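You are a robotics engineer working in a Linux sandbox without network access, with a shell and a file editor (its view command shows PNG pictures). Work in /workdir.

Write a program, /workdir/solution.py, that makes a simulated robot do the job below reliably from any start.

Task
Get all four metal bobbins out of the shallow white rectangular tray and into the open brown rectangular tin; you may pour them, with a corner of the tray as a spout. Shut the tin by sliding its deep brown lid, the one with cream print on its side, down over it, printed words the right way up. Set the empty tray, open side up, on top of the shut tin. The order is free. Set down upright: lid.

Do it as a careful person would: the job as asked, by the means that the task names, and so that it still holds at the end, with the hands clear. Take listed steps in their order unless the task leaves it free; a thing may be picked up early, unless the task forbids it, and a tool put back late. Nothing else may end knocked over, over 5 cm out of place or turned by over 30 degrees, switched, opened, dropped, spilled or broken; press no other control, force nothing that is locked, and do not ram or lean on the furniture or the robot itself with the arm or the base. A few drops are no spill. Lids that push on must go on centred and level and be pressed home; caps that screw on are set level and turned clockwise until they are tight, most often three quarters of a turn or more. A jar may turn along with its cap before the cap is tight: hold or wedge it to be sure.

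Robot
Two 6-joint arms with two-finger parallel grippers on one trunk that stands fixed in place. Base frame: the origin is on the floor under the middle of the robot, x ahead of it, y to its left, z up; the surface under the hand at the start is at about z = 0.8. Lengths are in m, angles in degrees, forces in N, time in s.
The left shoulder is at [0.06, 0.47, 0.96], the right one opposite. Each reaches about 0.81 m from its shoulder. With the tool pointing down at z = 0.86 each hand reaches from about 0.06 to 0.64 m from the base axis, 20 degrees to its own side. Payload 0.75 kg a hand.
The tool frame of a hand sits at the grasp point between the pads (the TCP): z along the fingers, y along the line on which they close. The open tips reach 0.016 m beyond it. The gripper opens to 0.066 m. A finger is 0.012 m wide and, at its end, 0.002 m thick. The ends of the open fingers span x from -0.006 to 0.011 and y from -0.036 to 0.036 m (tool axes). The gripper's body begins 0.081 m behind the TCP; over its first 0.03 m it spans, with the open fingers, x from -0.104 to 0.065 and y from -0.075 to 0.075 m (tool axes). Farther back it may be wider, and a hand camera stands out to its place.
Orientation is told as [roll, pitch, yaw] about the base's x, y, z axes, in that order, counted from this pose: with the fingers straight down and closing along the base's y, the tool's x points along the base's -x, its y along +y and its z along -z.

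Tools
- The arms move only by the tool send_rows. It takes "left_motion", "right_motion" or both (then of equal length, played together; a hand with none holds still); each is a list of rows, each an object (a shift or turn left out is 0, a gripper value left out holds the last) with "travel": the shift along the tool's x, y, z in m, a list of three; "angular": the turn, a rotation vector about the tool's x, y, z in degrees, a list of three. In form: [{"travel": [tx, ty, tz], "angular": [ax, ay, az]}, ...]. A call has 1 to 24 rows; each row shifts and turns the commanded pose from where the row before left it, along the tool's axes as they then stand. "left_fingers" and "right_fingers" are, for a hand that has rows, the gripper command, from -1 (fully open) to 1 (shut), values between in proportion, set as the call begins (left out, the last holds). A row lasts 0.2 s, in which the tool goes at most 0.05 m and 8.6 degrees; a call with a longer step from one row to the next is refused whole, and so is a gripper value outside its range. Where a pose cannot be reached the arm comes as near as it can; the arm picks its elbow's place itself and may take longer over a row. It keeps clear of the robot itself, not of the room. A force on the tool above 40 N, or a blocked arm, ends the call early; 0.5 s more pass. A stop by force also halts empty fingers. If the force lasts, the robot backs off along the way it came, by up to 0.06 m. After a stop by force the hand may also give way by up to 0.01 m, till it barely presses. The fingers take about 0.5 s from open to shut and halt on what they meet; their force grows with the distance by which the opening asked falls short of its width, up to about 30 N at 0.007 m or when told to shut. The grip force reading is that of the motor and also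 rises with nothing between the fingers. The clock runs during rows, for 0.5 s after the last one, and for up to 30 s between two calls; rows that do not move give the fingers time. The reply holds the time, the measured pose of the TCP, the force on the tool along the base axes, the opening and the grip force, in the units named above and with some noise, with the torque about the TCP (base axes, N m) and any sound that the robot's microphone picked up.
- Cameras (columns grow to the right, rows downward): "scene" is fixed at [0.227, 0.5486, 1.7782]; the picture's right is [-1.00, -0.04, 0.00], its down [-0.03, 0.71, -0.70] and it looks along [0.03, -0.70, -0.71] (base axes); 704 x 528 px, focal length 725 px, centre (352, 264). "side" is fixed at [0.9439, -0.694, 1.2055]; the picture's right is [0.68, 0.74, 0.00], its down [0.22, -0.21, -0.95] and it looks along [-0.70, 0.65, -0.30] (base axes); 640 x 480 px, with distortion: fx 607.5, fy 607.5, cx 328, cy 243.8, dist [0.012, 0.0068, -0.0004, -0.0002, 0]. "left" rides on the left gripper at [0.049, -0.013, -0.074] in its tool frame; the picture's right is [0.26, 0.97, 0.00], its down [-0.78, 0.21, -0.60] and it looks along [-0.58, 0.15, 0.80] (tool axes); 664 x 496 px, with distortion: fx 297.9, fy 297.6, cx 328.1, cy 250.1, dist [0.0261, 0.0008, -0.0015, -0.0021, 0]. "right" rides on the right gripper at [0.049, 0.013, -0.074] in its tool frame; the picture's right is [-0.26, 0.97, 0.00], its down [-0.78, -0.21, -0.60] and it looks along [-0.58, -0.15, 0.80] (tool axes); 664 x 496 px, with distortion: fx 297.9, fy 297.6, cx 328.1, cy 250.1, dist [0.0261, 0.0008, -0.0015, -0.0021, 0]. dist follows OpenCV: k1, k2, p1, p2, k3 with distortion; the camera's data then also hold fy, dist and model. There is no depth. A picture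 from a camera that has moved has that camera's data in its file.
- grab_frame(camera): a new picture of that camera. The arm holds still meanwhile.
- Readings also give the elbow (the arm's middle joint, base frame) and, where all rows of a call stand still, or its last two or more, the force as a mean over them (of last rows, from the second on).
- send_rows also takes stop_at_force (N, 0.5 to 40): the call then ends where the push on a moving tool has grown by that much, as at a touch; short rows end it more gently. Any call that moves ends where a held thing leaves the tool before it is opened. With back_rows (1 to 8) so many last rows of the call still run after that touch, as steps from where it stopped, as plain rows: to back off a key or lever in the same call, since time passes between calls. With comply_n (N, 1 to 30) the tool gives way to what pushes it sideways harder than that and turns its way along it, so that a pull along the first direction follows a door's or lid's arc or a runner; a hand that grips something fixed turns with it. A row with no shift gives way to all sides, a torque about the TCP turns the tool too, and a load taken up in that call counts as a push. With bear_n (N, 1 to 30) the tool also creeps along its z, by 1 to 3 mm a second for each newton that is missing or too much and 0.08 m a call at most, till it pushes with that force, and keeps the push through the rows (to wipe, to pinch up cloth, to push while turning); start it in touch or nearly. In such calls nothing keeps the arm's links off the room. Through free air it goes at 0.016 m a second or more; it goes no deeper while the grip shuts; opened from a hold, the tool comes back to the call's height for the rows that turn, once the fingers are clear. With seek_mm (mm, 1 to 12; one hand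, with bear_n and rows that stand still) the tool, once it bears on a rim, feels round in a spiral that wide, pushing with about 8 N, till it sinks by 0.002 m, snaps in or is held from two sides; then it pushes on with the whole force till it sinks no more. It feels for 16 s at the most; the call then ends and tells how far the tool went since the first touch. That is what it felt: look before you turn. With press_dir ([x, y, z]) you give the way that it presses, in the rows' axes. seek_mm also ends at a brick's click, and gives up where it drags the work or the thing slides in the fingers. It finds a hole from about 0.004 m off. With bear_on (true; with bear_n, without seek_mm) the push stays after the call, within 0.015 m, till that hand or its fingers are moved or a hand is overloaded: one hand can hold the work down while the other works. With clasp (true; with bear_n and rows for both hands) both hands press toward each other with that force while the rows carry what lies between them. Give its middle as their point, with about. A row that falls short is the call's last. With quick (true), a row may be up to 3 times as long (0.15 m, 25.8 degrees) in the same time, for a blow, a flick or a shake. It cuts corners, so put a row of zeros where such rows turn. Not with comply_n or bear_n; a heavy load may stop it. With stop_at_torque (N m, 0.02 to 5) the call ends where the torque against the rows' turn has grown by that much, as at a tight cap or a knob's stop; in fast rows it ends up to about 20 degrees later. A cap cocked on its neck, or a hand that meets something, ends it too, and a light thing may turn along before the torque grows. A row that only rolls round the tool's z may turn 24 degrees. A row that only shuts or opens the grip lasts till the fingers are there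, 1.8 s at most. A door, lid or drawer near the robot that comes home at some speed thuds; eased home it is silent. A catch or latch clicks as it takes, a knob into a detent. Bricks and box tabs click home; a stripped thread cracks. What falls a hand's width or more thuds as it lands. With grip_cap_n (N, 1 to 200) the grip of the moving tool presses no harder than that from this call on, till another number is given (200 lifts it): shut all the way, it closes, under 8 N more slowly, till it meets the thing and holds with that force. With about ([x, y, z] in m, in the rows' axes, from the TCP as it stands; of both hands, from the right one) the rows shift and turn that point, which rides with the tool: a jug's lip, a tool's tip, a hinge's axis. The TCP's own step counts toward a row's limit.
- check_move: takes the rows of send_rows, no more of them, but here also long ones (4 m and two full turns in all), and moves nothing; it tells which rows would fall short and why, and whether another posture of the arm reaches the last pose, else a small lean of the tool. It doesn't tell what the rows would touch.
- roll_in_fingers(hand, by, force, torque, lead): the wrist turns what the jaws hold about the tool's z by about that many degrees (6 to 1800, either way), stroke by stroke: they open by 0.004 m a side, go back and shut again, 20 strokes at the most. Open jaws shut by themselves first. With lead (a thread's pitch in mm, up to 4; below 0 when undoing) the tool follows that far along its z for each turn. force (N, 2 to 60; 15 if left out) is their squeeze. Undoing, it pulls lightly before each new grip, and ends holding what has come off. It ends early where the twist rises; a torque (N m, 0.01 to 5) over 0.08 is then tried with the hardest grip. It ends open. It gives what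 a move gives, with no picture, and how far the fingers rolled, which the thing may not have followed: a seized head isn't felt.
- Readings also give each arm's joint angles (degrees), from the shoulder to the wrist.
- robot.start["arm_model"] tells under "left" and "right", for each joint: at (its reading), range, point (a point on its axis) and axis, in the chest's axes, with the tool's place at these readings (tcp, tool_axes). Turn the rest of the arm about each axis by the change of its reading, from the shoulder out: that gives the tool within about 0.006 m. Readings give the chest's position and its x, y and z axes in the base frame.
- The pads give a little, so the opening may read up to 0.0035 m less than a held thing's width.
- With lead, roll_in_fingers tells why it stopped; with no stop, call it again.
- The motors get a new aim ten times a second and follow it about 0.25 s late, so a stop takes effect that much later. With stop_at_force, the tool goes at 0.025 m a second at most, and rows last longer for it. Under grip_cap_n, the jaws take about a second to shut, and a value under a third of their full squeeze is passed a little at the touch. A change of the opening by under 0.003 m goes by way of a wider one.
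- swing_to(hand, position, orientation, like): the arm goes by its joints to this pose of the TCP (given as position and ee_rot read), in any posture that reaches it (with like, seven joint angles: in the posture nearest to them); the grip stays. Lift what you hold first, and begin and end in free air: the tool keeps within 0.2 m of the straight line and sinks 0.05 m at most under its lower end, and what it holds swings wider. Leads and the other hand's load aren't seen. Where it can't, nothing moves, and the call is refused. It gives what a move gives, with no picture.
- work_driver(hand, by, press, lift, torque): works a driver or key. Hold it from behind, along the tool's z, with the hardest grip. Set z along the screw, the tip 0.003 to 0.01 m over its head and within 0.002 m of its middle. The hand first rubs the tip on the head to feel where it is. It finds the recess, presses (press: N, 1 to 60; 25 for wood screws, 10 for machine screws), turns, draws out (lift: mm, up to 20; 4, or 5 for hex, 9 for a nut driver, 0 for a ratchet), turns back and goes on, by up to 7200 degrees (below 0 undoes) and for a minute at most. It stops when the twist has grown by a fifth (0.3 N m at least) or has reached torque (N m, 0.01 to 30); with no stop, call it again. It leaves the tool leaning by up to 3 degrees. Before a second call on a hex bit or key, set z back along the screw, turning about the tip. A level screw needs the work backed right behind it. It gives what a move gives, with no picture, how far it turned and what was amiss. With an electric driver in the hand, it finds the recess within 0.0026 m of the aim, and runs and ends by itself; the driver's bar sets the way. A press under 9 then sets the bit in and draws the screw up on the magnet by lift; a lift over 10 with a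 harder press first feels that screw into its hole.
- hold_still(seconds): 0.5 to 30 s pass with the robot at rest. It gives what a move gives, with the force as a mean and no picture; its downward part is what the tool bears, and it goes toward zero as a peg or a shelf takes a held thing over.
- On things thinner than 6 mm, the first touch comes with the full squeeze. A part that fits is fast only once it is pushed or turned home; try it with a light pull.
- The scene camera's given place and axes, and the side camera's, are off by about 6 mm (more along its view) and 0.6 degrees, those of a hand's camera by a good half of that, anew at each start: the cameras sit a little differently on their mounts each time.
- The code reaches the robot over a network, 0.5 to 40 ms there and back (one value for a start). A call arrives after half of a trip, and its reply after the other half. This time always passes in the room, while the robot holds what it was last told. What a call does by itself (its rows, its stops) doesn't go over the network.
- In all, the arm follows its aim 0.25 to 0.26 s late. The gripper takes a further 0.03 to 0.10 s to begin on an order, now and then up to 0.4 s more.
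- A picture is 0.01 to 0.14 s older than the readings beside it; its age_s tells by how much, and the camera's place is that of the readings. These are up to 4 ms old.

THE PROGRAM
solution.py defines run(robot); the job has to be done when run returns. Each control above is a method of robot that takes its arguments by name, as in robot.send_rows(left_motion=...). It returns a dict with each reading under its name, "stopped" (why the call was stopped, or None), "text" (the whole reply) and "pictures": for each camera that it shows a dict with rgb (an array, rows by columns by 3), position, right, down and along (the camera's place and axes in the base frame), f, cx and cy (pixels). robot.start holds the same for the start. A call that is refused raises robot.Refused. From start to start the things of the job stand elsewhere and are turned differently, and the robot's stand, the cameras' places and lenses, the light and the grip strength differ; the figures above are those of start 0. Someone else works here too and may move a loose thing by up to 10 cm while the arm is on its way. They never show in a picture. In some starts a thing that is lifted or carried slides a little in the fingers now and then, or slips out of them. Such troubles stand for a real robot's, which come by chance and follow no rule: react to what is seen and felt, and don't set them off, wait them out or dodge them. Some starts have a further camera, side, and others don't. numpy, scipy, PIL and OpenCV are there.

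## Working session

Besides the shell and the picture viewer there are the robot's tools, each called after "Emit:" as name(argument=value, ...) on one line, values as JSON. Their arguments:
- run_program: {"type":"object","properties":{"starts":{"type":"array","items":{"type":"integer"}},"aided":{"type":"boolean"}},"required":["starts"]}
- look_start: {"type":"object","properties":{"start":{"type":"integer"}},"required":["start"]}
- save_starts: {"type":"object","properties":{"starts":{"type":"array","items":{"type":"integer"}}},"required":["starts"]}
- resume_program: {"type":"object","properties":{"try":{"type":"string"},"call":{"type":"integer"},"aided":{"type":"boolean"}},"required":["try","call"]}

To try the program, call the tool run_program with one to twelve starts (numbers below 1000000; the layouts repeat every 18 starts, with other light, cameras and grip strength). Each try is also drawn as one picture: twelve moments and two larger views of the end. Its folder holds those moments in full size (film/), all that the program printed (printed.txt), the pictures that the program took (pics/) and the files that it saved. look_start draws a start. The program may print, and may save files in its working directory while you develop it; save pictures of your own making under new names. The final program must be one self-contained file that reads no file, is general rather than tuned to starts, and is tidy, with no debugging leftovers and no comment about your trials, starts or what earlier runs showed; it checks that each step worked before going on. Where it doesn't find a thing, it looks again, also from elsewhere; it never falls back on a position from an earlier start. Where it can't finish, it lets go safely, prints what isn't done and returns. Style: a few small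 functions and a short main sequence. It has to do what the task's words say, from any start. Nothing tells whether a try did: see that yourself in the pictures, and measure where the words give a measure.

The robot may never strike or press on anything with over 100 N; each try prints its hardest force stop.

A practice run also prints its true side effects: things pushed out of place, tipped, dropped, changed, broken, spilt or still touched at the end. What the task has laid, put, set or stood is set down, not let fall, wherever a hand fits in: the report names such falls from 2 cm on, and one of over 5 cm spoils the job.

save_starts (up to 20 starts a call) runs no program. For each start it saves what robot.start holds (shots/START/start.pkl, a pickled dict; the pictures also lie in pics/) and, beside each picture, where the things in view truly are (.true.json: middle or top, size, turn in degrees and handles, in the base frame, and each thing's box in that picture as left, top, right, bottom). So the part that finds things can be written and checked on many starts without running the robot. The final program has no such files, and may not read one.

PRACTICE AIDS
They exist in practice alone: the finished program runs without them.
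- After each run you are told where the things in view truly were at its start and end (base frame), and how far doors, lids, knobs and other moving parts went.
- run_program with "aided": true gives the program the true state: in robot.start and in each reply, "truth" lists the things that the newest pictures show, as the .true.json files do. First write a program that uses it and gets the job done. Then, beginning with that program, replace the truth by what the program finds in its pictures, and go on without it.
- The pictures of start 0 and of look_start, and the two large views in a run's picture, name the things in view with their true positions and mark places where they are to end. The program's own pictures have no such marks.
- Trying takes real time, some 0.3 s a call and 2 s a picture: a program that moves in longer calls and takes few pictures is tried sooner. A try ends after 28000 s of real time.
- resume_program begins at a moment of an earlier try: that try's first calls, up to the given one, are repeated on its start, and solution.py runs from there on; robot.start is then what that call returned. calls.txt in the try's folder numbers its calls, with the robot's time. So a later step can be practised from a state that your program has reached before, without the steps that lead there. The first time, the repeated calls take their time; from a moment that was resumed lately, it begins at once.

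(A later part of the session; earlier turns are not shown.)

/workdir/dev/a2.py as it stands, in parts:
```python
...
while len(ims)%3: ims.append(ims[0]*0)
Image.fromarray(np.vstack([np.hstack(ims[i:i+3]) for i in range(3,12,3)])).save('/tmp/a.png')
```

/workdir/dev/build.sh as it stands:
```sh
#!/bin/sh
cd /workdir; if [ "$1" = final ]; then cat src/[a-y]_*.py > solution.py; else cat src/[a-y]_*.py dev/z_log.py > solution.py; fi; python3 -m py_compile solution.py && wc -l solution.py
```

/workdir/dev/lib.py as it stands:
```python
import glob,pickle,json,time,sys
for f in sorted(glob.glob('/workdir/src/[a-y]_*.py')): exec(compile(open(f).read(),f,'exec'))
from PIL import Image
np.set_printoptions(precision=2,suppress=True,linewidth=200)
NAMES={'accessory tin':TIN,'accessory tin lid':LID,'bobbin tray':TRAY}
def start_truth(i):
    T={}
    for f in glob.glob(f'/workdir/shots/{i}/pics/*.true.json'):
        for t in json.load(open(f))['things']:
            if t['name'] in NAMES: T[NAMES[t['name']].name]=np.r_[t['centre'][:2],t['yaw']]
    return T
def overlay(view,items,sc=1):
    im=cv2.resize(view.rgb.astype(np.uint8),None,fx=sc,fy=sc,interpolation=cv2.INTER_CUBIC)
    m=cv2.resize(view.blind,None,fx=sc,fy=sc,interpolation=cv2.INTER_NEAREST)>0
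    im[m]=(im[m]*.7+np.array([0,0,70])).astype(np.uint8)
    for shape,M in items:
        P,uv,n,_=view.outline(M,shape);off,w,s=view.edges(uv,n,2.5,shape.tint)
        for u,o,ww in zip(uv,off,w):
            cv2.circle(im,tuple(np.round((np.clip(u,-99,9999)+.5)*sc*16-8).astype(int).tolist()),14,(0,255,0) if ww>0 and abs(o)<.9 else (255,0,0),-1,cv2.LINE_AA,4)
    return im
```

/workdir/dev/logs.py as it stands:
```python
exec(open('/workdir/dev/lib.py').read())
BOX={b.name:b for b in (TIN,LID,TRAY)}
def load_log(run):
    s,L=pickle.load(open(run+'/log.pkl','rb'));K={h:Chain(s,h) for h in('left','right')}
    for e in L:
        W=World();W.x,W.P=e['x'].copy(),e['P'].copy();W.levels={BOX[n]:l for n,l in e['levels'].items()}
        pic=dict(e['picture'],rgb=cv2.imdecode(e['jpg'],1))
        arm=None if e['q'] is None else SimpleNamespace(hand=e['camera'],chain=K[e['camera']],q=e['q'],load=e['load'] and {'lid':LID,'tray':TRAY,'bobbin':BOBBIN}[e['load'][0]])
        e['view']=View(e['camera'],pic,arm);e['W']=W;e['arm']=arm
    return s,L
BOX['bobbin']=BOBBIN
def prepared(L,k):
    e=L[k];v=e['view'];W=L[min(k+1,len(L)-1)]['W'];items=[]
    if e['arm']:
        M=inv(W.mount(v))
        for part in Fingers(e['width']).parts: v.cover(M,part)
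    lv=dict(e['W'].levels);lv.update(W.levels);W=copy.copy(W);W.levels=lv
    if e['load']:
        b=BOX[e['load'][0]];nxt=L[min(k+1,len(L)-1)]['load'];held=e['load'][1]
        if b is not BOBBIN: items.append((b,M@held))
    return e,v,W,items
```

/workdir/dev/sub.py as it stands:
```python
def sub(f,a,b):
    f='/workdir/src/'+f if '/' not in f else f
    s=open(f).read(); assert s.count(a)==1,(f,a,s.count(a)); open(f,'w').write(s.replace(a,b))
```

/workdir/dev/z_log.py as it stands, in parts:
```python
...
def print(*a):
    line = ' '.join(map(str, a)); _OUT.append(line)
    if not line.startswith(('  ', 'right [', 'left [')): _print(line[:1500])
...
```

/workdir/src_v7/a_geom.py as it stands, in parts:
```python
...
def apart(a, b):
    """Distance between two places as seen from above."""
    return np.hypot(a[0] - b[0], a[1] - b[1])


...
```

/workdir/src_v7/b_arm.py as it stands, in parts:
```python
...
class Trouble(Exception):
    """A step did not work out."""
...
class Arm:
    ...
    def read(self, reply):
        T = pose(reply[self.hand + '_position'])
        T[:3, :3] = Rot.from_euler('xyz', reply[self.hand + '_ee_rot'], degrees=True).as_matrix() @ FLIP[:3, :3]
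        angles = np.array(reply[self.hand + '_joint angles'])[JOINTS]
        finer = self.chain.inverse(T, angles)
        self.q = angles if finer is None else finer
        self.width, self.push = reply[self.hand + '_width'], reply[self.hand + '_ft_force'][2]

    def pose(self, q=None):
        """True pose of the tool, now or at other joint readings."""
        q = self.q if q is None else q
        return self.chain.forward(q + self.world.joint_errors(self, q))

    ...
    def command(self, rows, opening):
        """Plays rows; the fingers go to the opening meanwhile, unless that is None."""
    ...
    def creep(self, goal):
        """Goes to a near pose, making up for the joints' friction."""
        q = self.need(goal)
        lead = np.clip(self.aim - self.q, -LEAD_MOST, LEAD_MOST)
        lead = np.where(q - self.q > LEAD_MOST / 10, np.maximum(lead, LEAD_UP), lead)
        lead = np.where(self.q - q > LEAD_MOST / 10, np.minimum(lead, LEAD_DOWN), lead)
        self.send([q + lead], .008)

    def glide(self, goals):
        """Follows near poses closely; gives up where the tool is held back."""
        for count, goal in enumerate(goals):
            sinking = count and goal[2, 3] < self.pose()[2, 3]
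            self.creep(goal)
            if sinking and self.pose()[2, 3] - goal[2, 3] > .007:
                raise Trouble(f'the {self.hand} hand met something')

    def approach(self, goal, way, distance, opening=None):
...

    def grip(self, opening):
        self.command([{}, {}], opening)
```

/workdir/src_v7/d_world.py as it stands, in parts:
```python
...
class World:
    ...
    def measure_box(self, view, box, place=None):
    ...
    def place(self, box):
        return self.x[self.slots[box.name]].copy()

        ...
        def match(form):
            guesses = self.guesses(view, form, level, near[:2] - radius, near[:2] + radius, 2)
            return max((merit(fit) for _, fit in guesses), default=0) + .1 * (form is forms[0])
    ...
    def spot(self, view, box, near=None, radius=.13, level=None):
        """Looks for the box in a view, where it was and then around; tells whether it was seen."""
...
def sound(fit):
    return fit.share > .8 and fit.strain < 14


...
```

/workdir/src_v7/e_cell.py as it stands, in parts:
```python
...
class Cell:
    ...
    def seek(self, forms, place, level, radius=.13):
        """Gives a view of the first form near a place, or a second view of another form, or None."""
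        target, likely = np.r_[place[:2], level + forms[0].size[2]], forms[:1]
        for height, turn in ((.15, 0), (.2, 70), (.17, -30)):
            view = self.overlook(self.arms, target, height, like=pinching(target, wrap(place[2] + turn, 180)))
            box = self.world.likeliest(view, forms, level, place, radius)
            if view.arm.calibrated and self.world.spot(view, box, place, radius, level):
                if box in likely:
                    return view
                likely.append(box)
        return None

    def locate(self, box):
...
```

```bash
cd /workdir; awk '/load .* lid/{f=1} f' runs/031_start2001/debug.txt | sed -E 's/base \[[^]]*\]//; s/ +/ /g' | cut -c1-170 | head -30; grep -E "^right|^left" runs/031_start2001/debug.txt; cat > solution.py <<'E'
def run(robot):
    s = robot.start
    print({k: s[k] for k in s if k.startswith('right') and 'allow' not in k})
    for t in robot.grab_frame(camera='scene').get('truth') or []:
        if 'lid' in t['name']: print(t['centre'], t['tilt'])
    r = robot.hold_still(seconds=2)
    print({k: r[k] for k in r if k.startswith('right') and 'allow' not in k})
E
```

```text
 load 159 lid change [0. 0. 0. 0. 0. 0.] rel [ -75.5 -153.9 112. ] dyaw 1.0 tilt 0 0 est-true [5.1 0.6 0.6]
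 spot 159 right tin True share 0.96 at 0.447 0.057 59.1 moved 0.7 true err [5.5 2.3] 0.1
 load 161 lid change [-1.06 0.23 0.01 -0.07 -0.03 0.17] rel [-19.2 28.1 118. ] dyaw 0.0 tilt 23 0 est-true [3.7 1.6 1.4]
 g162 z 0.968 err [0.4 0.7 5.9] [ 0.5 -0.3 -0.1] F 4.7 w 0.0573 rel [-17. 28.3 113. ] dyaw 0.0 tilt 24 0 est-true [4.5 1.5 1.7]
 g163 z 0.954 err [-0.9 0.2 1.8] [-0. -0.3 0.1] F 5.8 w 0.0573 rel [-16.5 27.4 95. ] dyaw 0.0 tilt 24 0 est-true [4.5 1. 1.6]
 g164 z 0.943 err [ 0.3 0.9 -0.5] [-0. -0.3 0.1] F 6.1 w 0.0573 rel [-13.6 24.5 82. ] dyaw 0.0 tilt 24 0 est-true [4.5 1.4 1.4]
 g165 z 0.938 err [-1.2 -2.5 -3.5] [-0.3 0.4 0. ] F 1.5 w 0.0573 rel [-13.4 22.3 74. ] dyaw 0.0 tilt 23 0 est-true [4.6 0.8 1.5]
 g166 z 0.937 err [-0.5 0.6 -0.9] [-0.2 0.2 0.2] F -1.5 w 0.0573 rel [-5.3 22.5 76. ] dyaw 1.0 tilt 23 0 est-true [4.6 0.5 1. ]
 g167 z 0.937 err [-0.7 -0.6 -0.8] [-0.1 0. 0.2] F -3.5 w 0.0573 rel [-5.2 21.5 75. ] dyaw 1.0 tilt 23 0 est-true [4.6 1.2 1.2]
 g168 z 0.935 err [-0.6 0.3 -0.8] [-0. 0.1 0.1] F -2.7 w 0.0573 rel [-2.4 20.9 73. ] dyaw 1.0 tilt 22 0 est-true [3.6 1.2 0.8]
 g169 z 0.932 err [-0.4 0.1 -0.4] [0. 0.1 0. ] F -3.1 w 0.0573 rel [-0.7 21.9 70. ] dyaw 1.0 tilt 22 0 est-true [4.6 1.1 1.7]
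 g170 z 0.931 err [-0.1 -0.3 0. ] [-0.1 0. -0.2] F -3.5 w 0.0573 rel [ 0.3 20.2 69. ] dyaw 1.0 tilt 22 0 est-true [3.8 0.9 1.1]
 g171 z 0.932 err [-0. 0.1 -5.9] [-0.4 0.1 0.3] F 0.6 w 0.0573 rel [ 0.2 16.6 64. ] dyaw 2.0 tilt 21 0 est-true [4.7 0.5 1.5]
 g172 z 0.933 err [-1.8 -0.5 -4.4] [-0.6 0.2 0.1] F -4.6 w 0.0573 rel [ 0.3 13. 65. ] dyaw 0.0 tilt 18 0 est-true [4.4 0.8 1.3]
 g173 z 0.932 err [ 0.5 -1. -1.5] [-0.1 0.2 0.1] F -4.0 w 0.0573 rel [ 1.5 9.1 68. ] dyaw 0.0 tilt 14 0 est-true [3.9 0.4 1.2]
 g174 z 0.931 err [-0.4 -0.4 -0.5] [ 0.1 -0.1 0.1] F -2.3 w 0.0573 rel [ 1. 6.3 68. ] dyaw 0.0 tilt 10 0 est-true [4.7 0.8 1. ]
 g175 z 0.930 err [-0.7 0.3 6.2] [ 0.2 -0.1 -0. ] F -3.6 w 0.0573 rel [ 1. 4.1 73. ] dyaw 0.0 tilt 6 0 est-true [4.7 0.3 1. ]
 g176 z 0.926 err [-0.5 -0.5 0.1] [-0.2 0.3 0.1] F -1.4 w 0.0573 rel [ 0.3 1.4 62. ] dyaw 0.0 tilt 3 0 est-true [4.3 0.4 1.6]
 g177 z 0.918 err [1.4 1.6 3. ] [ 0.4 -0.3 -0. ] F 6.2 w 0.0573 rel [ 0.9 0.5 57. ] dyaw 0.0 tilt 0 0 est-true [4.4 0.2 2. ]
 g178 z 0.908 err [1.2 0.4 1.9] [ 0.3 -0.2 0. ] F 5.0 w 0.0573 rel [-1.4 0.3 46. ] dyaw 0.0 tilt 0 0 est-true [4.7 1. 1.9]
 g179 z 0.896 err [-0.3 -0.2 0.6] [ 0.1 0.2 -0.1] F 5.5 w 0.0573 rel [-0.5 0.9 33. ] dyaw 0.0 tilt 0 0 est-true [4.4 0.5 1.6]
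 g180 z 0.884 err [-0.1 -0.2 -0.3] [0. 0.1 0.1] F 4.9 w 0.0573 rel [-0.5 0.9 20. ] dyaw 0.0 tilt 0 0 est-true [4.5 0.5 1.7]
 g181 z 0.874 err [ 0.1 0.2 -0. ] [ 0.1 -0.1 0.1] F 5.9 w 0.0573 rel [-0.5 0.9 11. ] dyaw 0.0 tilt 0 0 est-true [4.6 0.9 1. ]
 g182 z 0.867 err [0.4 0.8 1.3] [ 0.1 -0.2 0.1] F 7.4 w 0.0573 rel [0.3 1.4 5. ] dyaw 0.0 tilt 0 0 est-true [4.8 0.5 1.3]
 g183 z 0.862 err [0.5 1.1 6.3] [ 0.1 -0.3 0. ] F 8.3 w 0.0573 rel [0.3 1.4 5. ] dyaw 0.0 tilt 0 0 est-true [4.9 0.7 1.3]
 g185 z 0.874 err [ -1.8 -1.6 -13.1] [-0.8 0.8 -0.1] F -3.8 w 0.0661 
 g186 z 0.884 err [-0.9 0.8 0.6] [-0. 0.1 0. ] F -3.2 w 0.0661 
 g187 z 0.899 err [-2.2 -1. -0.3] [-0.2 0.1 0.1] F -1.0 w 0.0661 
 spot 190 right lid True share 0.99 at 0.456 0.058 59.4 moved 0.8 true err [3.8 0.1] 0.4
 spot 195 left lid True share 1.00 at 0.456 0.059 59.4 moved 1.1 true err [4.3 1.1] 0.4
right [-0.16  0.28 -0.45  0.14 -0.81 -1.3  -0.12 -0.07] [-0.22 -1.52 -0.64  0.01 -0.15 -0.19]
left [ 0.39 -0.11  0.06 -1.36 -1.52  1.06  0.18 -0.57] [ 2.46 -1.63  2.82 -0.02  0.29 -0.22]
```

Emit:
resume_program(try="030_start2001", call=221, aided=true)

```text
start 2001: the program ran to its end; ended at 282 s after 2 calls; force stops 0; side effects: spares tin lid is still touched; picture: runs/036_start2001/film.png
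truly, at the start (base frame, m): full bobbin middle [0.363, 0.26, 0.809], turned -90.0 degrees; accessory tin middle [0.441, 0.055, 0.837], turned 59.0 degrees; empty bobbin middle [0.363, 0.21, 0.809], turned -90.0 degrees; empty bobbin middle [0.397, 0.21, 0.809], turned -90.0 degrees; full bobbin middle [0.397, 0.26, 0.809], turned -90.0 degrees; accessory tin lid middle [0.382, -0.185, 0.837], turned -98.0 degrees; bobbin tray middle [0.38, 0.235, 0.806], turned -90.0 degrees; leather tab middle [0.56, 0.24, 0.801], turned -83.0 degrees; leather strap middle [0.575, 0.3, 0.801], turned -95.0 degrees; leather strap middle [0.58, 0.36, 0.801], turned -86.0 degrees; heavy thread spool middle [0.67, 0.2, 0.822], turned -90.0 degrees
truly, at the end (base frame, m): accessory tin middle [0.437, 0.065, 0.837], turned 59.0 degrees; accessory tin lid middle [0.436, 0.065, 0.877], turned -121.0 degrees; bobbin tray middle [0.38, 0.242, 0.806], turned -90.0 degrees; leather tab middle [0.56, 0.24, 0.801], turned -83.0 degrees; heavy thread spool middle [0.67, 0.2, 0.822], turned -90.0 degrees; leather strap middle [0.575, 0.3, 0.801], turned -95.0 degrees; leather strap middle [0.58, 0.36, 0.801], turned -86.0 degrees; leather panel middle [0.57, -0.3, 0.801], turned -87.0 degrees
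{'right_position': [0.4343, 0.0592, 0.9101], 'right_ee_rot': [0.5, -31.0, 58.2], 'right_ft_force': [-7.0, -8.9, -0.8], 'right_ft_torque': [0.19, -0.16, -0.04], 'right_width': 0.0572, 'right_finger_force': 24.0, 'right_joint angles': [53.9, 43.8, 0.0, 56.6, 3.6, 48.8, -6.2], 'right_elbow': [0.2083, -0.2709, 1.1365]}
[0.436, 0.065, 0.877] 0
{'right_position': [0.4343, 0.0588, 0.91], 'right_ee_rot': [0.5, -30.9, 58.2], 'right_ft_force': [-8.1, -11.0, -2.1], 'right_mean force': [-9.51, -11.87, -2.21], 'right_ft_torque': [0.24, -0.18, -0.06], 'right_width': 0.0572, 'right_finger_force': 24.2, 'right_joint angles': [53.9, 43.8, 0.0, 56.6, 3.6, 49.0, -6.2], 'right_elbow': [0.2083, -0.2709, 1.1365]}
```

```bash
cd /workdir; cat > solution.py <<'E'
def run(robot):
    def show(r): print(r['stopped'], '::', ' | '.join(l for l in r['text'].split('\n') if not l.startswith(('left', 'chest', 'right_elbow', 'right_ft_t', 'right joints'))))
    show(robot.start)
    show(robot.send_rows(right_motion=[{}, {}], right_fingers=-1))
    show(robot.send_rows(right_motion=[{}, {}]))
E
cat > dev/c3.py <<'E'
exec(open('/workdir/dev/logs.py').read())
from multiprocessing import Pool
cv2.setNumThreads(1)
def job(run):
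    s,L=load_log(run);out=[];n=0
    for k,e in enumerate(L):
        if e['load'] and e['load'][0]=='lid': break
        if not e['arm'] or e['load'] or TIN not in e['W'].levels: continue
        e,v,W,items=prepared(L,k);W.x,W.P=W.x.copy(),W.P.copy()
        if not sound(W.measure_box(v,TIN)): continue
        n+=1;W.levels={}
        if W.spot(v,LID,W.place(TIN),.045,SEAT): out.append((run[5:],e['n'],apart(W.place(LID),W.place(TIN))))
    return n,out
if __name__=='__main__':
    R=Pool(2).map(job,sys.argv[1:]);print(sum(r[0] for r in R),'views',[o for r in R for o in r[1]])
E
export OMP_NUM_THREADS=1 OPENBLAS_NUM_THREADS=1; timeout 560 python3 dev/c3.py $(dirname $(ls runs/01[146]_*/log.pkl runs/02[689]*/log.pkl)) 2>&1 | tail
```

```text
426 views [('011_start114', 13, np.float64(0.01178813282317281)), ('014_start114', 7, np.float64(0.010364923688217386))]
```

Emit:
resume_program(try="030_start2001", call=301)

```text
start 2001: the program ran to its end; ended at 375 s after 2 calls; force stops 0; side effects: none; picture: runs/037_start2001/film.png
truly, at the start (base frame, m): full bobbin middle [0.363, 0.26, 0.809], turned -90.0 degrees; accessory tin middle [0.441, 0.055, 0.837], turned 59.0 degrees; empty bobbin middle [0.363, 0.21, 0.809], turned -90.0 degrees; empty bobbin middle [0.397, 0.21, 0.809], turned -90.0 degrees; full bobbin middle [0.397, 0.26, 0.809], turned -90.0 degrees; accessory tin lid middle [0.382, -0.185, 0.837], turned -98.0 degrees; bobbin tray middle [0.38, 0.235, 0.806], turned -90.0 degrees; leather tab middle [0.56, 0.24, 0.801], turned -83.0 degrees; leather strap middle [0.575, 0.3, 0.801], turned -95.0 degrees; leather strap middle [0.58, 0.36, 0.801], turned -86.0 degrees; heavy thread spool middle [0.67, 0.2, 0.822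], turned -90.0 degrees
truly, at the end (base frame, m): accessory tin middle [0.432, 0.084, 0.837], turned 59.0 degrees; accessory tin lid middle [0.432, 0.084, 0.842], turned -121.0 degrees; bobbin tray middle [0.38, 0.242, 0.806], turned -90.0 degrees; leather tab middle [0.56, 0.24, 0.801], turned -83.0 degrees; leather strap middle [0.575, 0.3, 0.801], turned -95.0 degrees; heavy thread spool middle [0.67, 0.2, 0.822], turned -90.0 degrees; leather strap middle [0.58, 0.36, 0.801], turned -86.0 degrees; leather panel middle [0.57, -0.3, 0.801], turned -87.0 degrees
None :: time: 372.8 | right_position: [0.431, 0.0794, 0.865] | right_ee_rot: [0.8, -39.8, 58.1] | right_ft_force: [0.4, -0.1, 13.5] | right_width: 0.0572 | right_finger_force: 24.0 | right_joint angles: [55.2, 45.5, 0.0, 65.8, 5.5, 29.0, -7.1]
None :: time: 374.4 | right_position: [0.4305, 0.079, 0.8641] | right_ee_rot: [1.0, -39.7, 58.2] | right_ft_force: [-4.1, -5.8, -0.6] | right_mean force: [-2.2, -3.55, -0.73] | right_width: 0.066 | right_finger_force: 0.1 | right_joint angles: [55.1, 45.6, 0.0, 65.8, 5.9, 29.2, -7.6]
None :: time: 375.2 | right_position: [0.4305, 0.0791, 0.8642] | right_ee_rot: [1.0, -39.7, 58.2] | right_ft_force: [-2.9, -4.8, -0.4] | right_mean force: [-3.09, -5.11, -1.14] | right_width: 0.066 | right_finger_force: 0.0 | right_joint angles: [55.1, 45.6, 0.0, 65.8, 5.9, 29.2, -7.6]
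```

```bash
cd /workdir; cat > solution.py <<'E'
def run(robot):
    r = robot.start
    print(r['stopped'], '::', ' | '.join(l for l in r['text'].split('\n') if not l.startswith(('left_', 'chest', 'right_elbow', 'right_ft_t'))))
E
```

```text
(no output)
```

Emit:
resume_program(try="030_start2001", call=302)

```text
start 2001: the program ran to its end; ended at 374 s after 0 calls; force stops 0; side effects: none; picture: runs/038_start2001/film.png
truly, at the start (base frame, m): full bobbin middle [0.363, 0.26, 0.809], turned -90.0 degrees; accessory tin middle [0.441, 0.055, 0.837], turned 59.0 degrees; empty bobbin middle [0.363, 0.21, 0.809], turned -90.0 degrees; empty bobbin middle [0.397, 0.21, 0.809], turned -90.0 degrees; full bobbin middle [0.397, 0.26, 0.809], turned -90.0 degrees; accessory tin lid middle [0.382, -0.185, 0.837], turned -98.0 degrees; bobbin tray middle [0.38, 0.235, 0.806], turned -90.0 degrees; leather tab middle [0.56, 0.24, 0.801], turned -83.0 degrees; leather strap middle [0.575, 0.3, 0.801], turned -95.0 degrees; leather strap middle [0.58, 0.36, 0.801], turned -86.0 degrees; heavy thread spool middle [0.67, 0.2, 0.822], turned -90.0 degrees
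truly, at the end (base frame, m): accessory tin middle [0.432, 0.084, 0.837], turned 59.0 degrees; accessory tin lid middle [0.432, 0.084, 0.842], turned -121.0 degrees; bobbin tray middle [0.38, 0.242, 0.806], turned -90.0 degrees; leather tab middle [0.56, 0.24, 0.801], turned -83.0 degrees; leather strap middle [0.575, 0.3, 0.801], turned -95.0 degrees; heavy thread spool middle [0.67, 0.2, 0.822], turned -90.0 degrees; leather strap middle [0.58, 0.36, 0.801], turned -86.0 degrees; leather panel middle [0.57, -0.3, 0.801], turned -87.0 degrees
None :: time: 374.4 | right_position: [0.4304, 0.0791, 0.8643] | right_ee_rot: [1.0, -39.7, 58.2] | right_ft_force: [-4.2, -4.4, -1.1] | right_mean force: [-2.38, -3.78, -0.46] | right_width: 0.0659 | right_finger_force: 0.1 | right_joint angles: [55.1, 45.6, 0.0, 65.8, 5.9, 29.2, -7.6] | right joints allow a turn about the tool's z of: [180.0, -170.0]
```

```bash
cd /workdir; sed -n 5,14p src/b_arm.py; cat > dev/c4.py <<'E'
import glob,re,numpy as np
rows=[]
for f in sorted(glob.glob('runs/*/debug.txt')):
    if f[5:8]<'014': continue
    L=open(f).read().split('\n');prev=None
    for i,l in enumerate(L):
        m=re.match(r'\s+g(\d+) z (\S+) err \[([^\]]*)\] \[[^\]]*\] F (\S+)',l)
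        if not m: prev=None;continue
        n,z,e,F=int(m[1]),float(m[2]),[float(v) for v in m[3].split()],float(m[4])
        if prev and prev[0]==n-1 and z<prev[1]+prev[2]/1000 and e[2]>5.5: rows.append((f[5:-10],n,z,e[2],F,'met' in L[i+1]))
        prev=(n,z,e[2])
print(len(rows))
print('lag>7:',*[f"{r[0][:3]}/{r[0][9:]} z{r[2]} {r[3]}mm {r[4]}N{'*' if r[5] else ''}" for r in rows if r[3]>7 and r[4]<15],sep='; ')
F=np.array([r[4] for r in rows if r[3]>7]);print(np.histogram(F,[-20,0,6,9,12,15,20,30,60])[0])
E
python3 dev/c4.py
```

```text
JOINTS = [0, 1, 3, 4, 5, 6]
FLIP = np.diag([-1., 1, -1, 1])
OPEN, EMPTY = .066, .001  # the widest opening, and one below which nothing is held
PINCH = np.array([.0025, 0, .015])  # where the fingertips meet, in the tool frame
# How far a joint's aim leads it while it turns up, and down, and the most that is ever asked.
LEAD_UP = np.array([.08, .15, .15, 0, 0, .15])
LEAD_DOWN = np.array([-.08, -1, 0, -.1, -.1, -.15])
LEAD_MOST = np.array([.7, 3, 2.2, 1.2, 1.5, 1])


106
lag>7:; 016/129 z0.954 7.2mm 5.3N; 016/152 z0.863 7.8mm 12.7N; 016/153 z0.953 8.5mm 4.3N*; 018/165 z0.881 10.1mm 12.6N*; 020/164 z0.872 8.8mm 14.0N*; 020/176 z0.86 9.2mm 8.2N; 025/183 z0.924 9.3mm 13.5N*; 025/183 z0.914 11.4mm 4.1N*
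[ 0  3  1  0  4  8 14  2]
```

```bash
cd /workdir; python3 - <<'E'
exec(open('/workdir/dev/sub.py').read())
sub('b_arm.py', '''        """Follows near poses closely; gives up where the tool is held back."""
        for count, goal in enumerate(goals):
            sinking = count and goal[2, 3] < self.pose()[2, 3]
            self.creep(goal)
            if sinking and self.pose()[2, 3] - goal[2, 3] > .007:
                raise Trouble(f'the {self.hand} hand met something')
''', '''        """Follows near poses closely; gives up where more than the joints' friction holds the tool back."""
        for count, goal in enumerate(goals):
            sinking = count and goal[2, 3] < self.pose()[2, 3]
            for again in (False, True):
                self.creep(goal)
                if not sinking or self.pose()[2, 3] - goal[2, 3] < .007:
                    break
                if again or self.push > FRICTION:
                    raise Trouble(f'the {self.hand} hand met something')
''')
sub('b_arm.py', '''# How far a joint's aim leads''', '''FRICTION = 11  # the most that the joints' friction shows as an upward force
# How far a joint's aim leads''')
sub('b_arm.py', '''    def grip(self, opening):
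        self.command([{}, {}], opening)
''', '''    def grip(self, opening):
        """Moves the fingers, which works even where the arm stays short of its aim."""
        with contextlib.suppress(Trouble):
            self.command([{}, {}], opening)
''')
import cv2,numpy as np,glob
fs=sorted(glob.glob('/workdir/runs/030_start2001/pics/*.png'))[-21:];ims=[]
for f in fs:
    im=cv2.resize(cv2.imread(f),(200,150),interpolation=cv2.INTER_AREA);cv2.putText(im,f.split('/')[-1][:5],(5,145),0,.5,(0,255,255),1);ims.append(im)
cv2.imwrite('/tmp/a.png',np.vstack([np.hstack(ims[i:i+7]) for i in range(0,21,7)]))
E
sh dev/build.sh
```

```text
1431 solution.py
```

View /tmp/a.png

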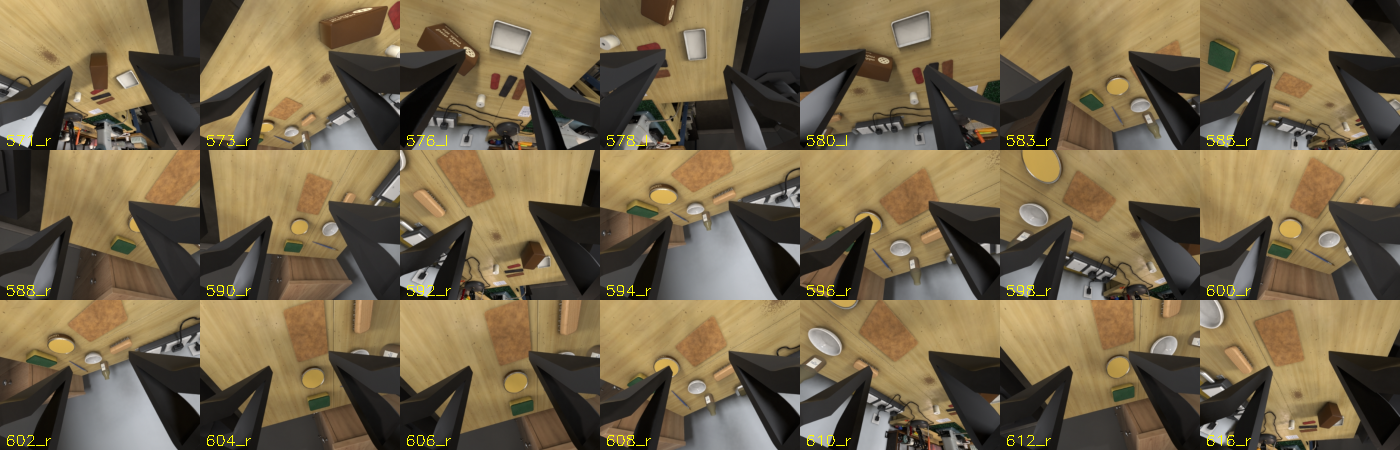

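```bash
cd /workdir; python3 - <<'E'
exec(open('/workdir/dev/sub.py').read())
sub('e_cell.py', '''        """Gives a view of the first form near a place, or a second view of another form, or None."""
        target, likely = np.r_[place[:2], level + forms[0].size[2]], forms[:1]
''', '''        """Gives a view of the first form near a place, or the second of two that agree on another form, or None."""
        target, sighted = np.r_[place[:2], level + forms[0].size[2]], {}
''')
sub('e_cell.py', '''                if box in likely:
                    return view
                likely.append(box)
        return None
''', '''                if box is forms[0] or box in sighted and apart(sighted[box], self.world.place(box)) < .012:
                    return view
                sighted[box] = self.world.place(box)
        for box in sighted:
            self.world.levels.pop(box, None)
        return None
''')
E
sh dev/build.sh; for f in dev/sab[5-8].py; do echo "== $f $(wc -l < $f)"; head -c 330 $f; echo; done; for r in runs/025_start*; do echo $r $(head -c 200 $r/printed.txt | tr '\n' '|'); done; tail -n 22 runs/025_start177/solution.py | cut -c1-220
```

```text
1433 solution.py
== dev/sab5.py 33


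_K = dict(n=0)
def _state(cell):
    t = _ST['spy'].truth.get(_N['lid']); return t and (t['centre'], t['yaw'], t['tilt'])
_take = take
def take(cell, box, base, paths):
    arm = _take(cell, box, base, paths)
    if box is LID and base is TIN:
        _K['n'] += 1
        if _K['n'] == 1:
            fetch(cell, LID, KEELED); 
== dev/sab6.py 49


_K = dict(n=0)
def _state(cell):
    t = _ST['spy'].truth.get(_N['lid']); return t and (t['centre'], t['yaw'], t['tilt'])
_take = take
def take(cell, box, base, paths):
    arm = _take(cell, box, base, paths)
    if box is LID and base is TIN:
        _K['n'] += 1
        if _K['n'] == 1:
            fetch(cell, LID, KEELED); 
== dev/sab7.py 46


_K = dict(n=0)
def _state(cell):
    t = _ST['spy'].truth.get(_N['lid']); return t and (t['centre'], t['yaw'], t['tilt'])
_take = take
def take(cell, box, base, paths):
    arm = _take(cell, box, base, paths)
    if box is LID and base is TIN:
        if _K['n'] == 2: put_back(cell, arm); raise KeyError
        _K['n'] += 1
  
== dev/sab8.py 49


_K = dict(n=0)
def _state(cell):
    t = _ST['spy'].truth.get(_N['lid']); return t and (t['centre'], t['yaw'], t['tilt'])
_take = take
def take(cell, box, base, paths):
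    arm = _take(cell, box, base, paths)
    if box is LID and base is TIN:
        _K['n'] += 1
        if _K['n'] <= 1:
            _lay(cell, arm); cell.mish
runs/025_start176 LOC 3 [0] [ 0.32 -0.2 24.34] ([0.316, -0.203, 0.837], 20.0, 0)|SAB laid|LOC 42 [1] [ 0.41 -0.08 48.6 ] ([0.407, -0.086, 0.829], 48.0, 90)|the lid has turned over|DRAG 90/0/6 90/-1/5 90/1/1 90/3/4 90/
runs/025_start177 LOC 3 [0] [ 0.38 -0.35 -14.6 ] ([0.372, -0.345, 0.837], 166.0, 0)|SAB laid|LOC 44 [3] [ 0.33 -0.34 -158.96] ([0.34, -0.363, 0.829], 21.0, 90)|the lid has turned over|the fingers missed the lid|L
runs/025_start182 LOC 3 [0] [ 0.48 -0.15 82.36] ([0.482, -0.124, 0.837], 78.0, 0)|SAB laid|LOC 47 [1] [ 0.38 -0.11 48.61] ([0.373, -0.111, 0.829], 48.0, 90)|the lid has turned over|DRAG 90/1/5 90/0/5 90/1/6 90/2/15 90/
runs/025_start183 LOC 3 [0] [ 0.38 -0.19 81.58] ([0.382, -0.185, 0.837], -98.0, 0)|SAB laid|LOC 47 [1] [ 0.34 -0.12 57.47] ([0.335, -0.125, 0.829], -123.0, 90)|the lid has turned over|DRAG 90/-0/7 90/0/6 90/0/11 90/2/8
        if _K.get('t', 0) > 12: raise KeyError
        _K['t'] = _K.get('t', 0) + 1
        if cell.mishaps > 11: raise KeyError
        shut_tin(cell)
    persist(cell, step, LID); finish(cell)
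_run = _sab

_creep2 = Arm.creep
def _c2(s, goal):
    _creep2(s, goal)
    if _K.get('d') is not None: _K['d'].append(f"{_state(None)[2]}/{(s.pose()[2,3]-goal[2,3])*1000:.0f}/{s.push:.0f}")
Arm.creep = _c2
_drag = Arm.drag
def _d2(s, goals):
    _K['d'] = []
    try: _drag(s, goals)
    finally: print('DRAG', *_K['d'][2:]); _K['d'] = None
Arm.drag = _d2

def _lay(cell, arm):
    rest = pose((0, -.03, 0), (-50, 0, 0)) @ pose((0, -.029, 0))
    fetch(cell, LID, spin(90) @ rest)
```

```bash
cd /workdir && ls dev src runs | head -120 && tail -80 runs/025_start177/solution.py; cat dev/sab8.py; cat dev/build.sh
```

```text
dev:
a1.py
a2.py
a3.py
a4.py
a5.py
a6.py
a7.py
a8.py
b1.py
b2.py
b3.py
b4.py
b5.py
b6.py
b7.py
bench.py
build.sh
c1.py
c2.py
c3.py
c4.py
e2.py
e3.py
e4.py
e5.py
ends.py
ends2.py
explib.py
final_v6.py
final_v7.py
hookerr.py
intin.py
kin.py
lag.py
lib.py
logs.py
ls.py
mkset.py
mont.py
ov.py
replay.py
replay2.py
replay3.py
replay4.py
sab1.py
sab2.py
sab3.py
sab4.py
sab5.py
sab6.py
sab7.py
sab8.py
sub.py
t1.py
t10.py
t11.py
t12.py
t13.py
t14.py
t15.py
t16.py
t17.py
t18.py
t19.py
t2.py
t20.py
t21.py
t22.py
t23.py
t24.py
t25.py
t26.py
t27.py
t28.py
t29.py
t3.py
t4.py
t5.py
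t6.py
t7.py
t8.py
t9.py
v2.py
vis.py
xl.py
z_log.py

runs:
002_start1
003_start12
003_start4
004_start12
005_start12
006_start12
007_start0
008_start3
008_start4
008_start8
009_start3
009_start4
009_start8
010_start3
010_start4
010_start8
011_start109
011_start110
011_start113
011_start114
011_start115
011_start117
011_start118
011_start119
011_start120
011_start123
011_start124
011_start125
012_start119
013_start119
014_start114
_bobbins = View.bobbins
def _spy_bobbins(s, eye, middle, radius, *a):
    feet = _bobbins(s, eye, middle, radius, *a); _LOG[-1].setdefault('bobbins', []).append((eye, middle, radius, feet))
    true = [np.array(t['centre']) for t in _ST['spy'].things or [] if t['name'].endswith(' bobbin')]
    print(f"   bobbins {_ST['spy'].n}", *[(f[:2] * 1000).round() if not true else min(((f - t)[:2] * 1000 for t in true), key=np.linalg.norm).round(1) for f in feet])
    return feet
View.bobbins = _spy_bobbins
_follow = Cell.follow_load
def _spy_follow(s, view, M):
    old = view.arm.held; _follow(s, view, M)
    print(f"   load {_ST['spy'].n} {view.arm.load.name} change", twist(inv(old) @ view.arm.held) * [1e3, 1e3, 1e3, 1, 1, 1], _rel(view.arm))
Cell.follow_load = _spy_follow
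_view = View.__init__
def _spy_view(s, camera, picture, arm=None):
    _view(s, camera, picture, arm); w = _ST['cell'].world
    _LOG.append(dict(n=_ST['spy'].n, camera=camera, picture={k: v for k, v in picture.items() if k != 'rgb'}, jpg=cv2.imencode('.png', picture['rgb'])[1], q=arm and arm.q, width=arm and arm.width,
                     load=arm and arm.load and (arm.load.name, arm.held), x=w.x.copy(), P=w.P.copy(), levels={b.name: l for b, l in w.levels.items()}, things=_ST['spy'].things))
View.__init__ = _spy_view
_cell = Cell.__init__
def _spy_cell(s, robot): _ST['cell'] = s; _cell(s, robot)
Cell.__init__ = _spy_cell
_run = run
def run(robot):
    _ST['spy'] = _Spy(robot); t = _time.time()
    try: _run(_ST['spy'])
    except Exception: print(_tb.format_exc())
    _pickle.dump(({k: v for k, v in robot.start.items() if k != 'pictures'}, _LOG), open('log.pkl', 'wb'))
    w = _ST['cell'].world
    for h in ('right', 'left'): print(h, w.x[w.slots[h + ' joints']], w.x[w.slots[h]] * [1e3, 1e3, 1e3, 1, 1, 1])
    open('debug.txt', 'w').write('\n'.join(_OUT) + '\n')
    print('real', round(_time.time() - t), 'cpu', round(_time.process_time()), 'calls', _ST['spy'].n)


_K = dict(n=0)
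def _state(cell):
    t = _ST['spy'].truth.get(_N['lid']); return t and (t['centre'], t['yaw'], t['tilt'])
_take = take
def take(cell, box, base, paths):
    arm = _take(cell, box, base, paths)
    if box is LID and base is TIN:
        _K['n'] += 1
        if _K['n'] <= 1:
            _lay(cell, arm); cell.mishaps = 0; raise Trouble('SAB laid')
        if False:
            plan = cell.choose(placings(arm, arm.held, cell.world.pose(base), paths), '')
            if _K['n'] == 3: cell.confirm(arm, base, plan.poses[1])
            arm.send([arm.aim], .02, OPEN); cell.unload(arm); cell.robot.hold_still(seconds=2); cell.mishaps = 0
            raise Trouble(f'SAB dropped at {cell.world.place(LID)}')
    return arm
_locate = Cell.locate
def _spy_locate(s, box):
    try: return _locate(s, box)
    finally:
        if box in LID_FORMS: print('LOC', _ST['spy'].n, [k for k, f in enumerate(LID_FORMS) if f in s.world.levels], s.world.place(LID), _state(s))
Cell.locate = _spy_locate
def _sab(robot):
    cell = Cell(robot); cell.know(LID, TIN, TRAY); cell.mishaps = 0
    def step(cell):
        if _K.get('t', 0) > 12: raise KeyError
        _K['t'] = _K.get('t', 0) + 1
        if cell.mishaps > 11: raise KeyError
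        shut_tin(cell)
    persist(cell, step, LID); finish(cell)
_run = _sab

_creep2 = Arm.creep
def _c2(s, goal):
    _creep2(s, goal)
    if _K.get('d') is not None: _K['d'].append(f"{_state(None)[2]}/{(s.pose()[2,3]-goal[2,3])*1000:.0f}/{s.push:.0f}")
Arm.creep = _c2
_drag = Arm.drag
def _d2(s, goals):
    _K['d'] = []
    try: _drag(s, goals)
    finally: print('DRAG', *_K['d'][2:]); _K['d'] = None
Arm.drag = _d2

def _lay(cell, arm):
    rest = pose((0, -.03, 0), (-50, 0, 0)) @ pose((0, -.029, 0))
    fetch(cell, LID, spin(90) @ rest)


_K = dict(n=0)
def _state(cell):
    t = _ST['spy'].truth.get(_N['lid']); return t and (t['centre'], t['yaw'], t['tilt'])
_take = take
def take(cell, box, base, paths):
    arm = _take(cell, box, base, paths)
    if box is LID and base is TIN:
        _K['n'] += 1
        if _K['n'] <= 1:
            _lay(cell, arm); cell.mishaps = 0; raise Trouble('SAB laid')
        if False:
            plan = cell.choose(placings(arm, arm.held, cell.world.pose(base), paths), '')
            if _K['n'] == 3: cell.confirm(arm, base, plan.poses[1])
            arm.send([arm.aim], .02, OPEN); cell.unload(arm); cell.robot.hold_still(seconds=2); cell.mishaps = 0
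            raise Trouble(f'SAB dropped at {cell.world.place(LID)}')
    return arm
_locate = Cell.locate
def _spy_locate(s, box):
    try: return _locate(s, box)
    finally:
        if box in LID_FORMS: print('LOC', _ST['spy'].n, [k for k, f in enumerate(LID_FORMS) if f in s.world.levels], s.world.place(LID), _state(s))
Cell.locate = _spy_locate
def _sab(robot):
    cell = Cell(robot); cell.know(LID, TIN, TRAY); cell.mishaps = 0
    def step(cell):
        if _K.get('t', 0) > 12: raise KeyError
        _K['t'] = _K.get('t', 0) + 1
        if cell.mishaps > 11: raise KeyError
        shut_tin(cell)
    persist(cell, step, LID); finish(cell)
_run = _sab

_creep2 = Arm.creep
def _c2(s, goal):
    _creep2(s, goal)
    if _K.get('d') is not None: _K['d'].append(f"{_state(None)[2]}/{(s.pose()[2,3]-goal[2,3])*1000:.0f}/{s.push:.0f}")
Arm.creep = _c2
_drag = Arm.drag
def _d2(s, goals):
    _K['d'] = []
    try: _drag(s, goals)
    finally: print('DRAG', *_K['d'][2:]); _K['d'] = None
Arm.drag = _d2

def _lay(cell, arm):
    rest = pose((0, -.03, 0), (-50, 0, 0)) @ pose((0, -.029, 0))
    fetch(cell, LID, spin(90) @ rest)
#!/bin/sh
cd /workdir; if [ "$1" = final ]; then cat src/[a-y]_*.py > solution.py; else cat src/[a-y]_*.py dev/z_log.py > solution.py; fi; python3 -m py_compile solution.py && wc -l solution.py
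```

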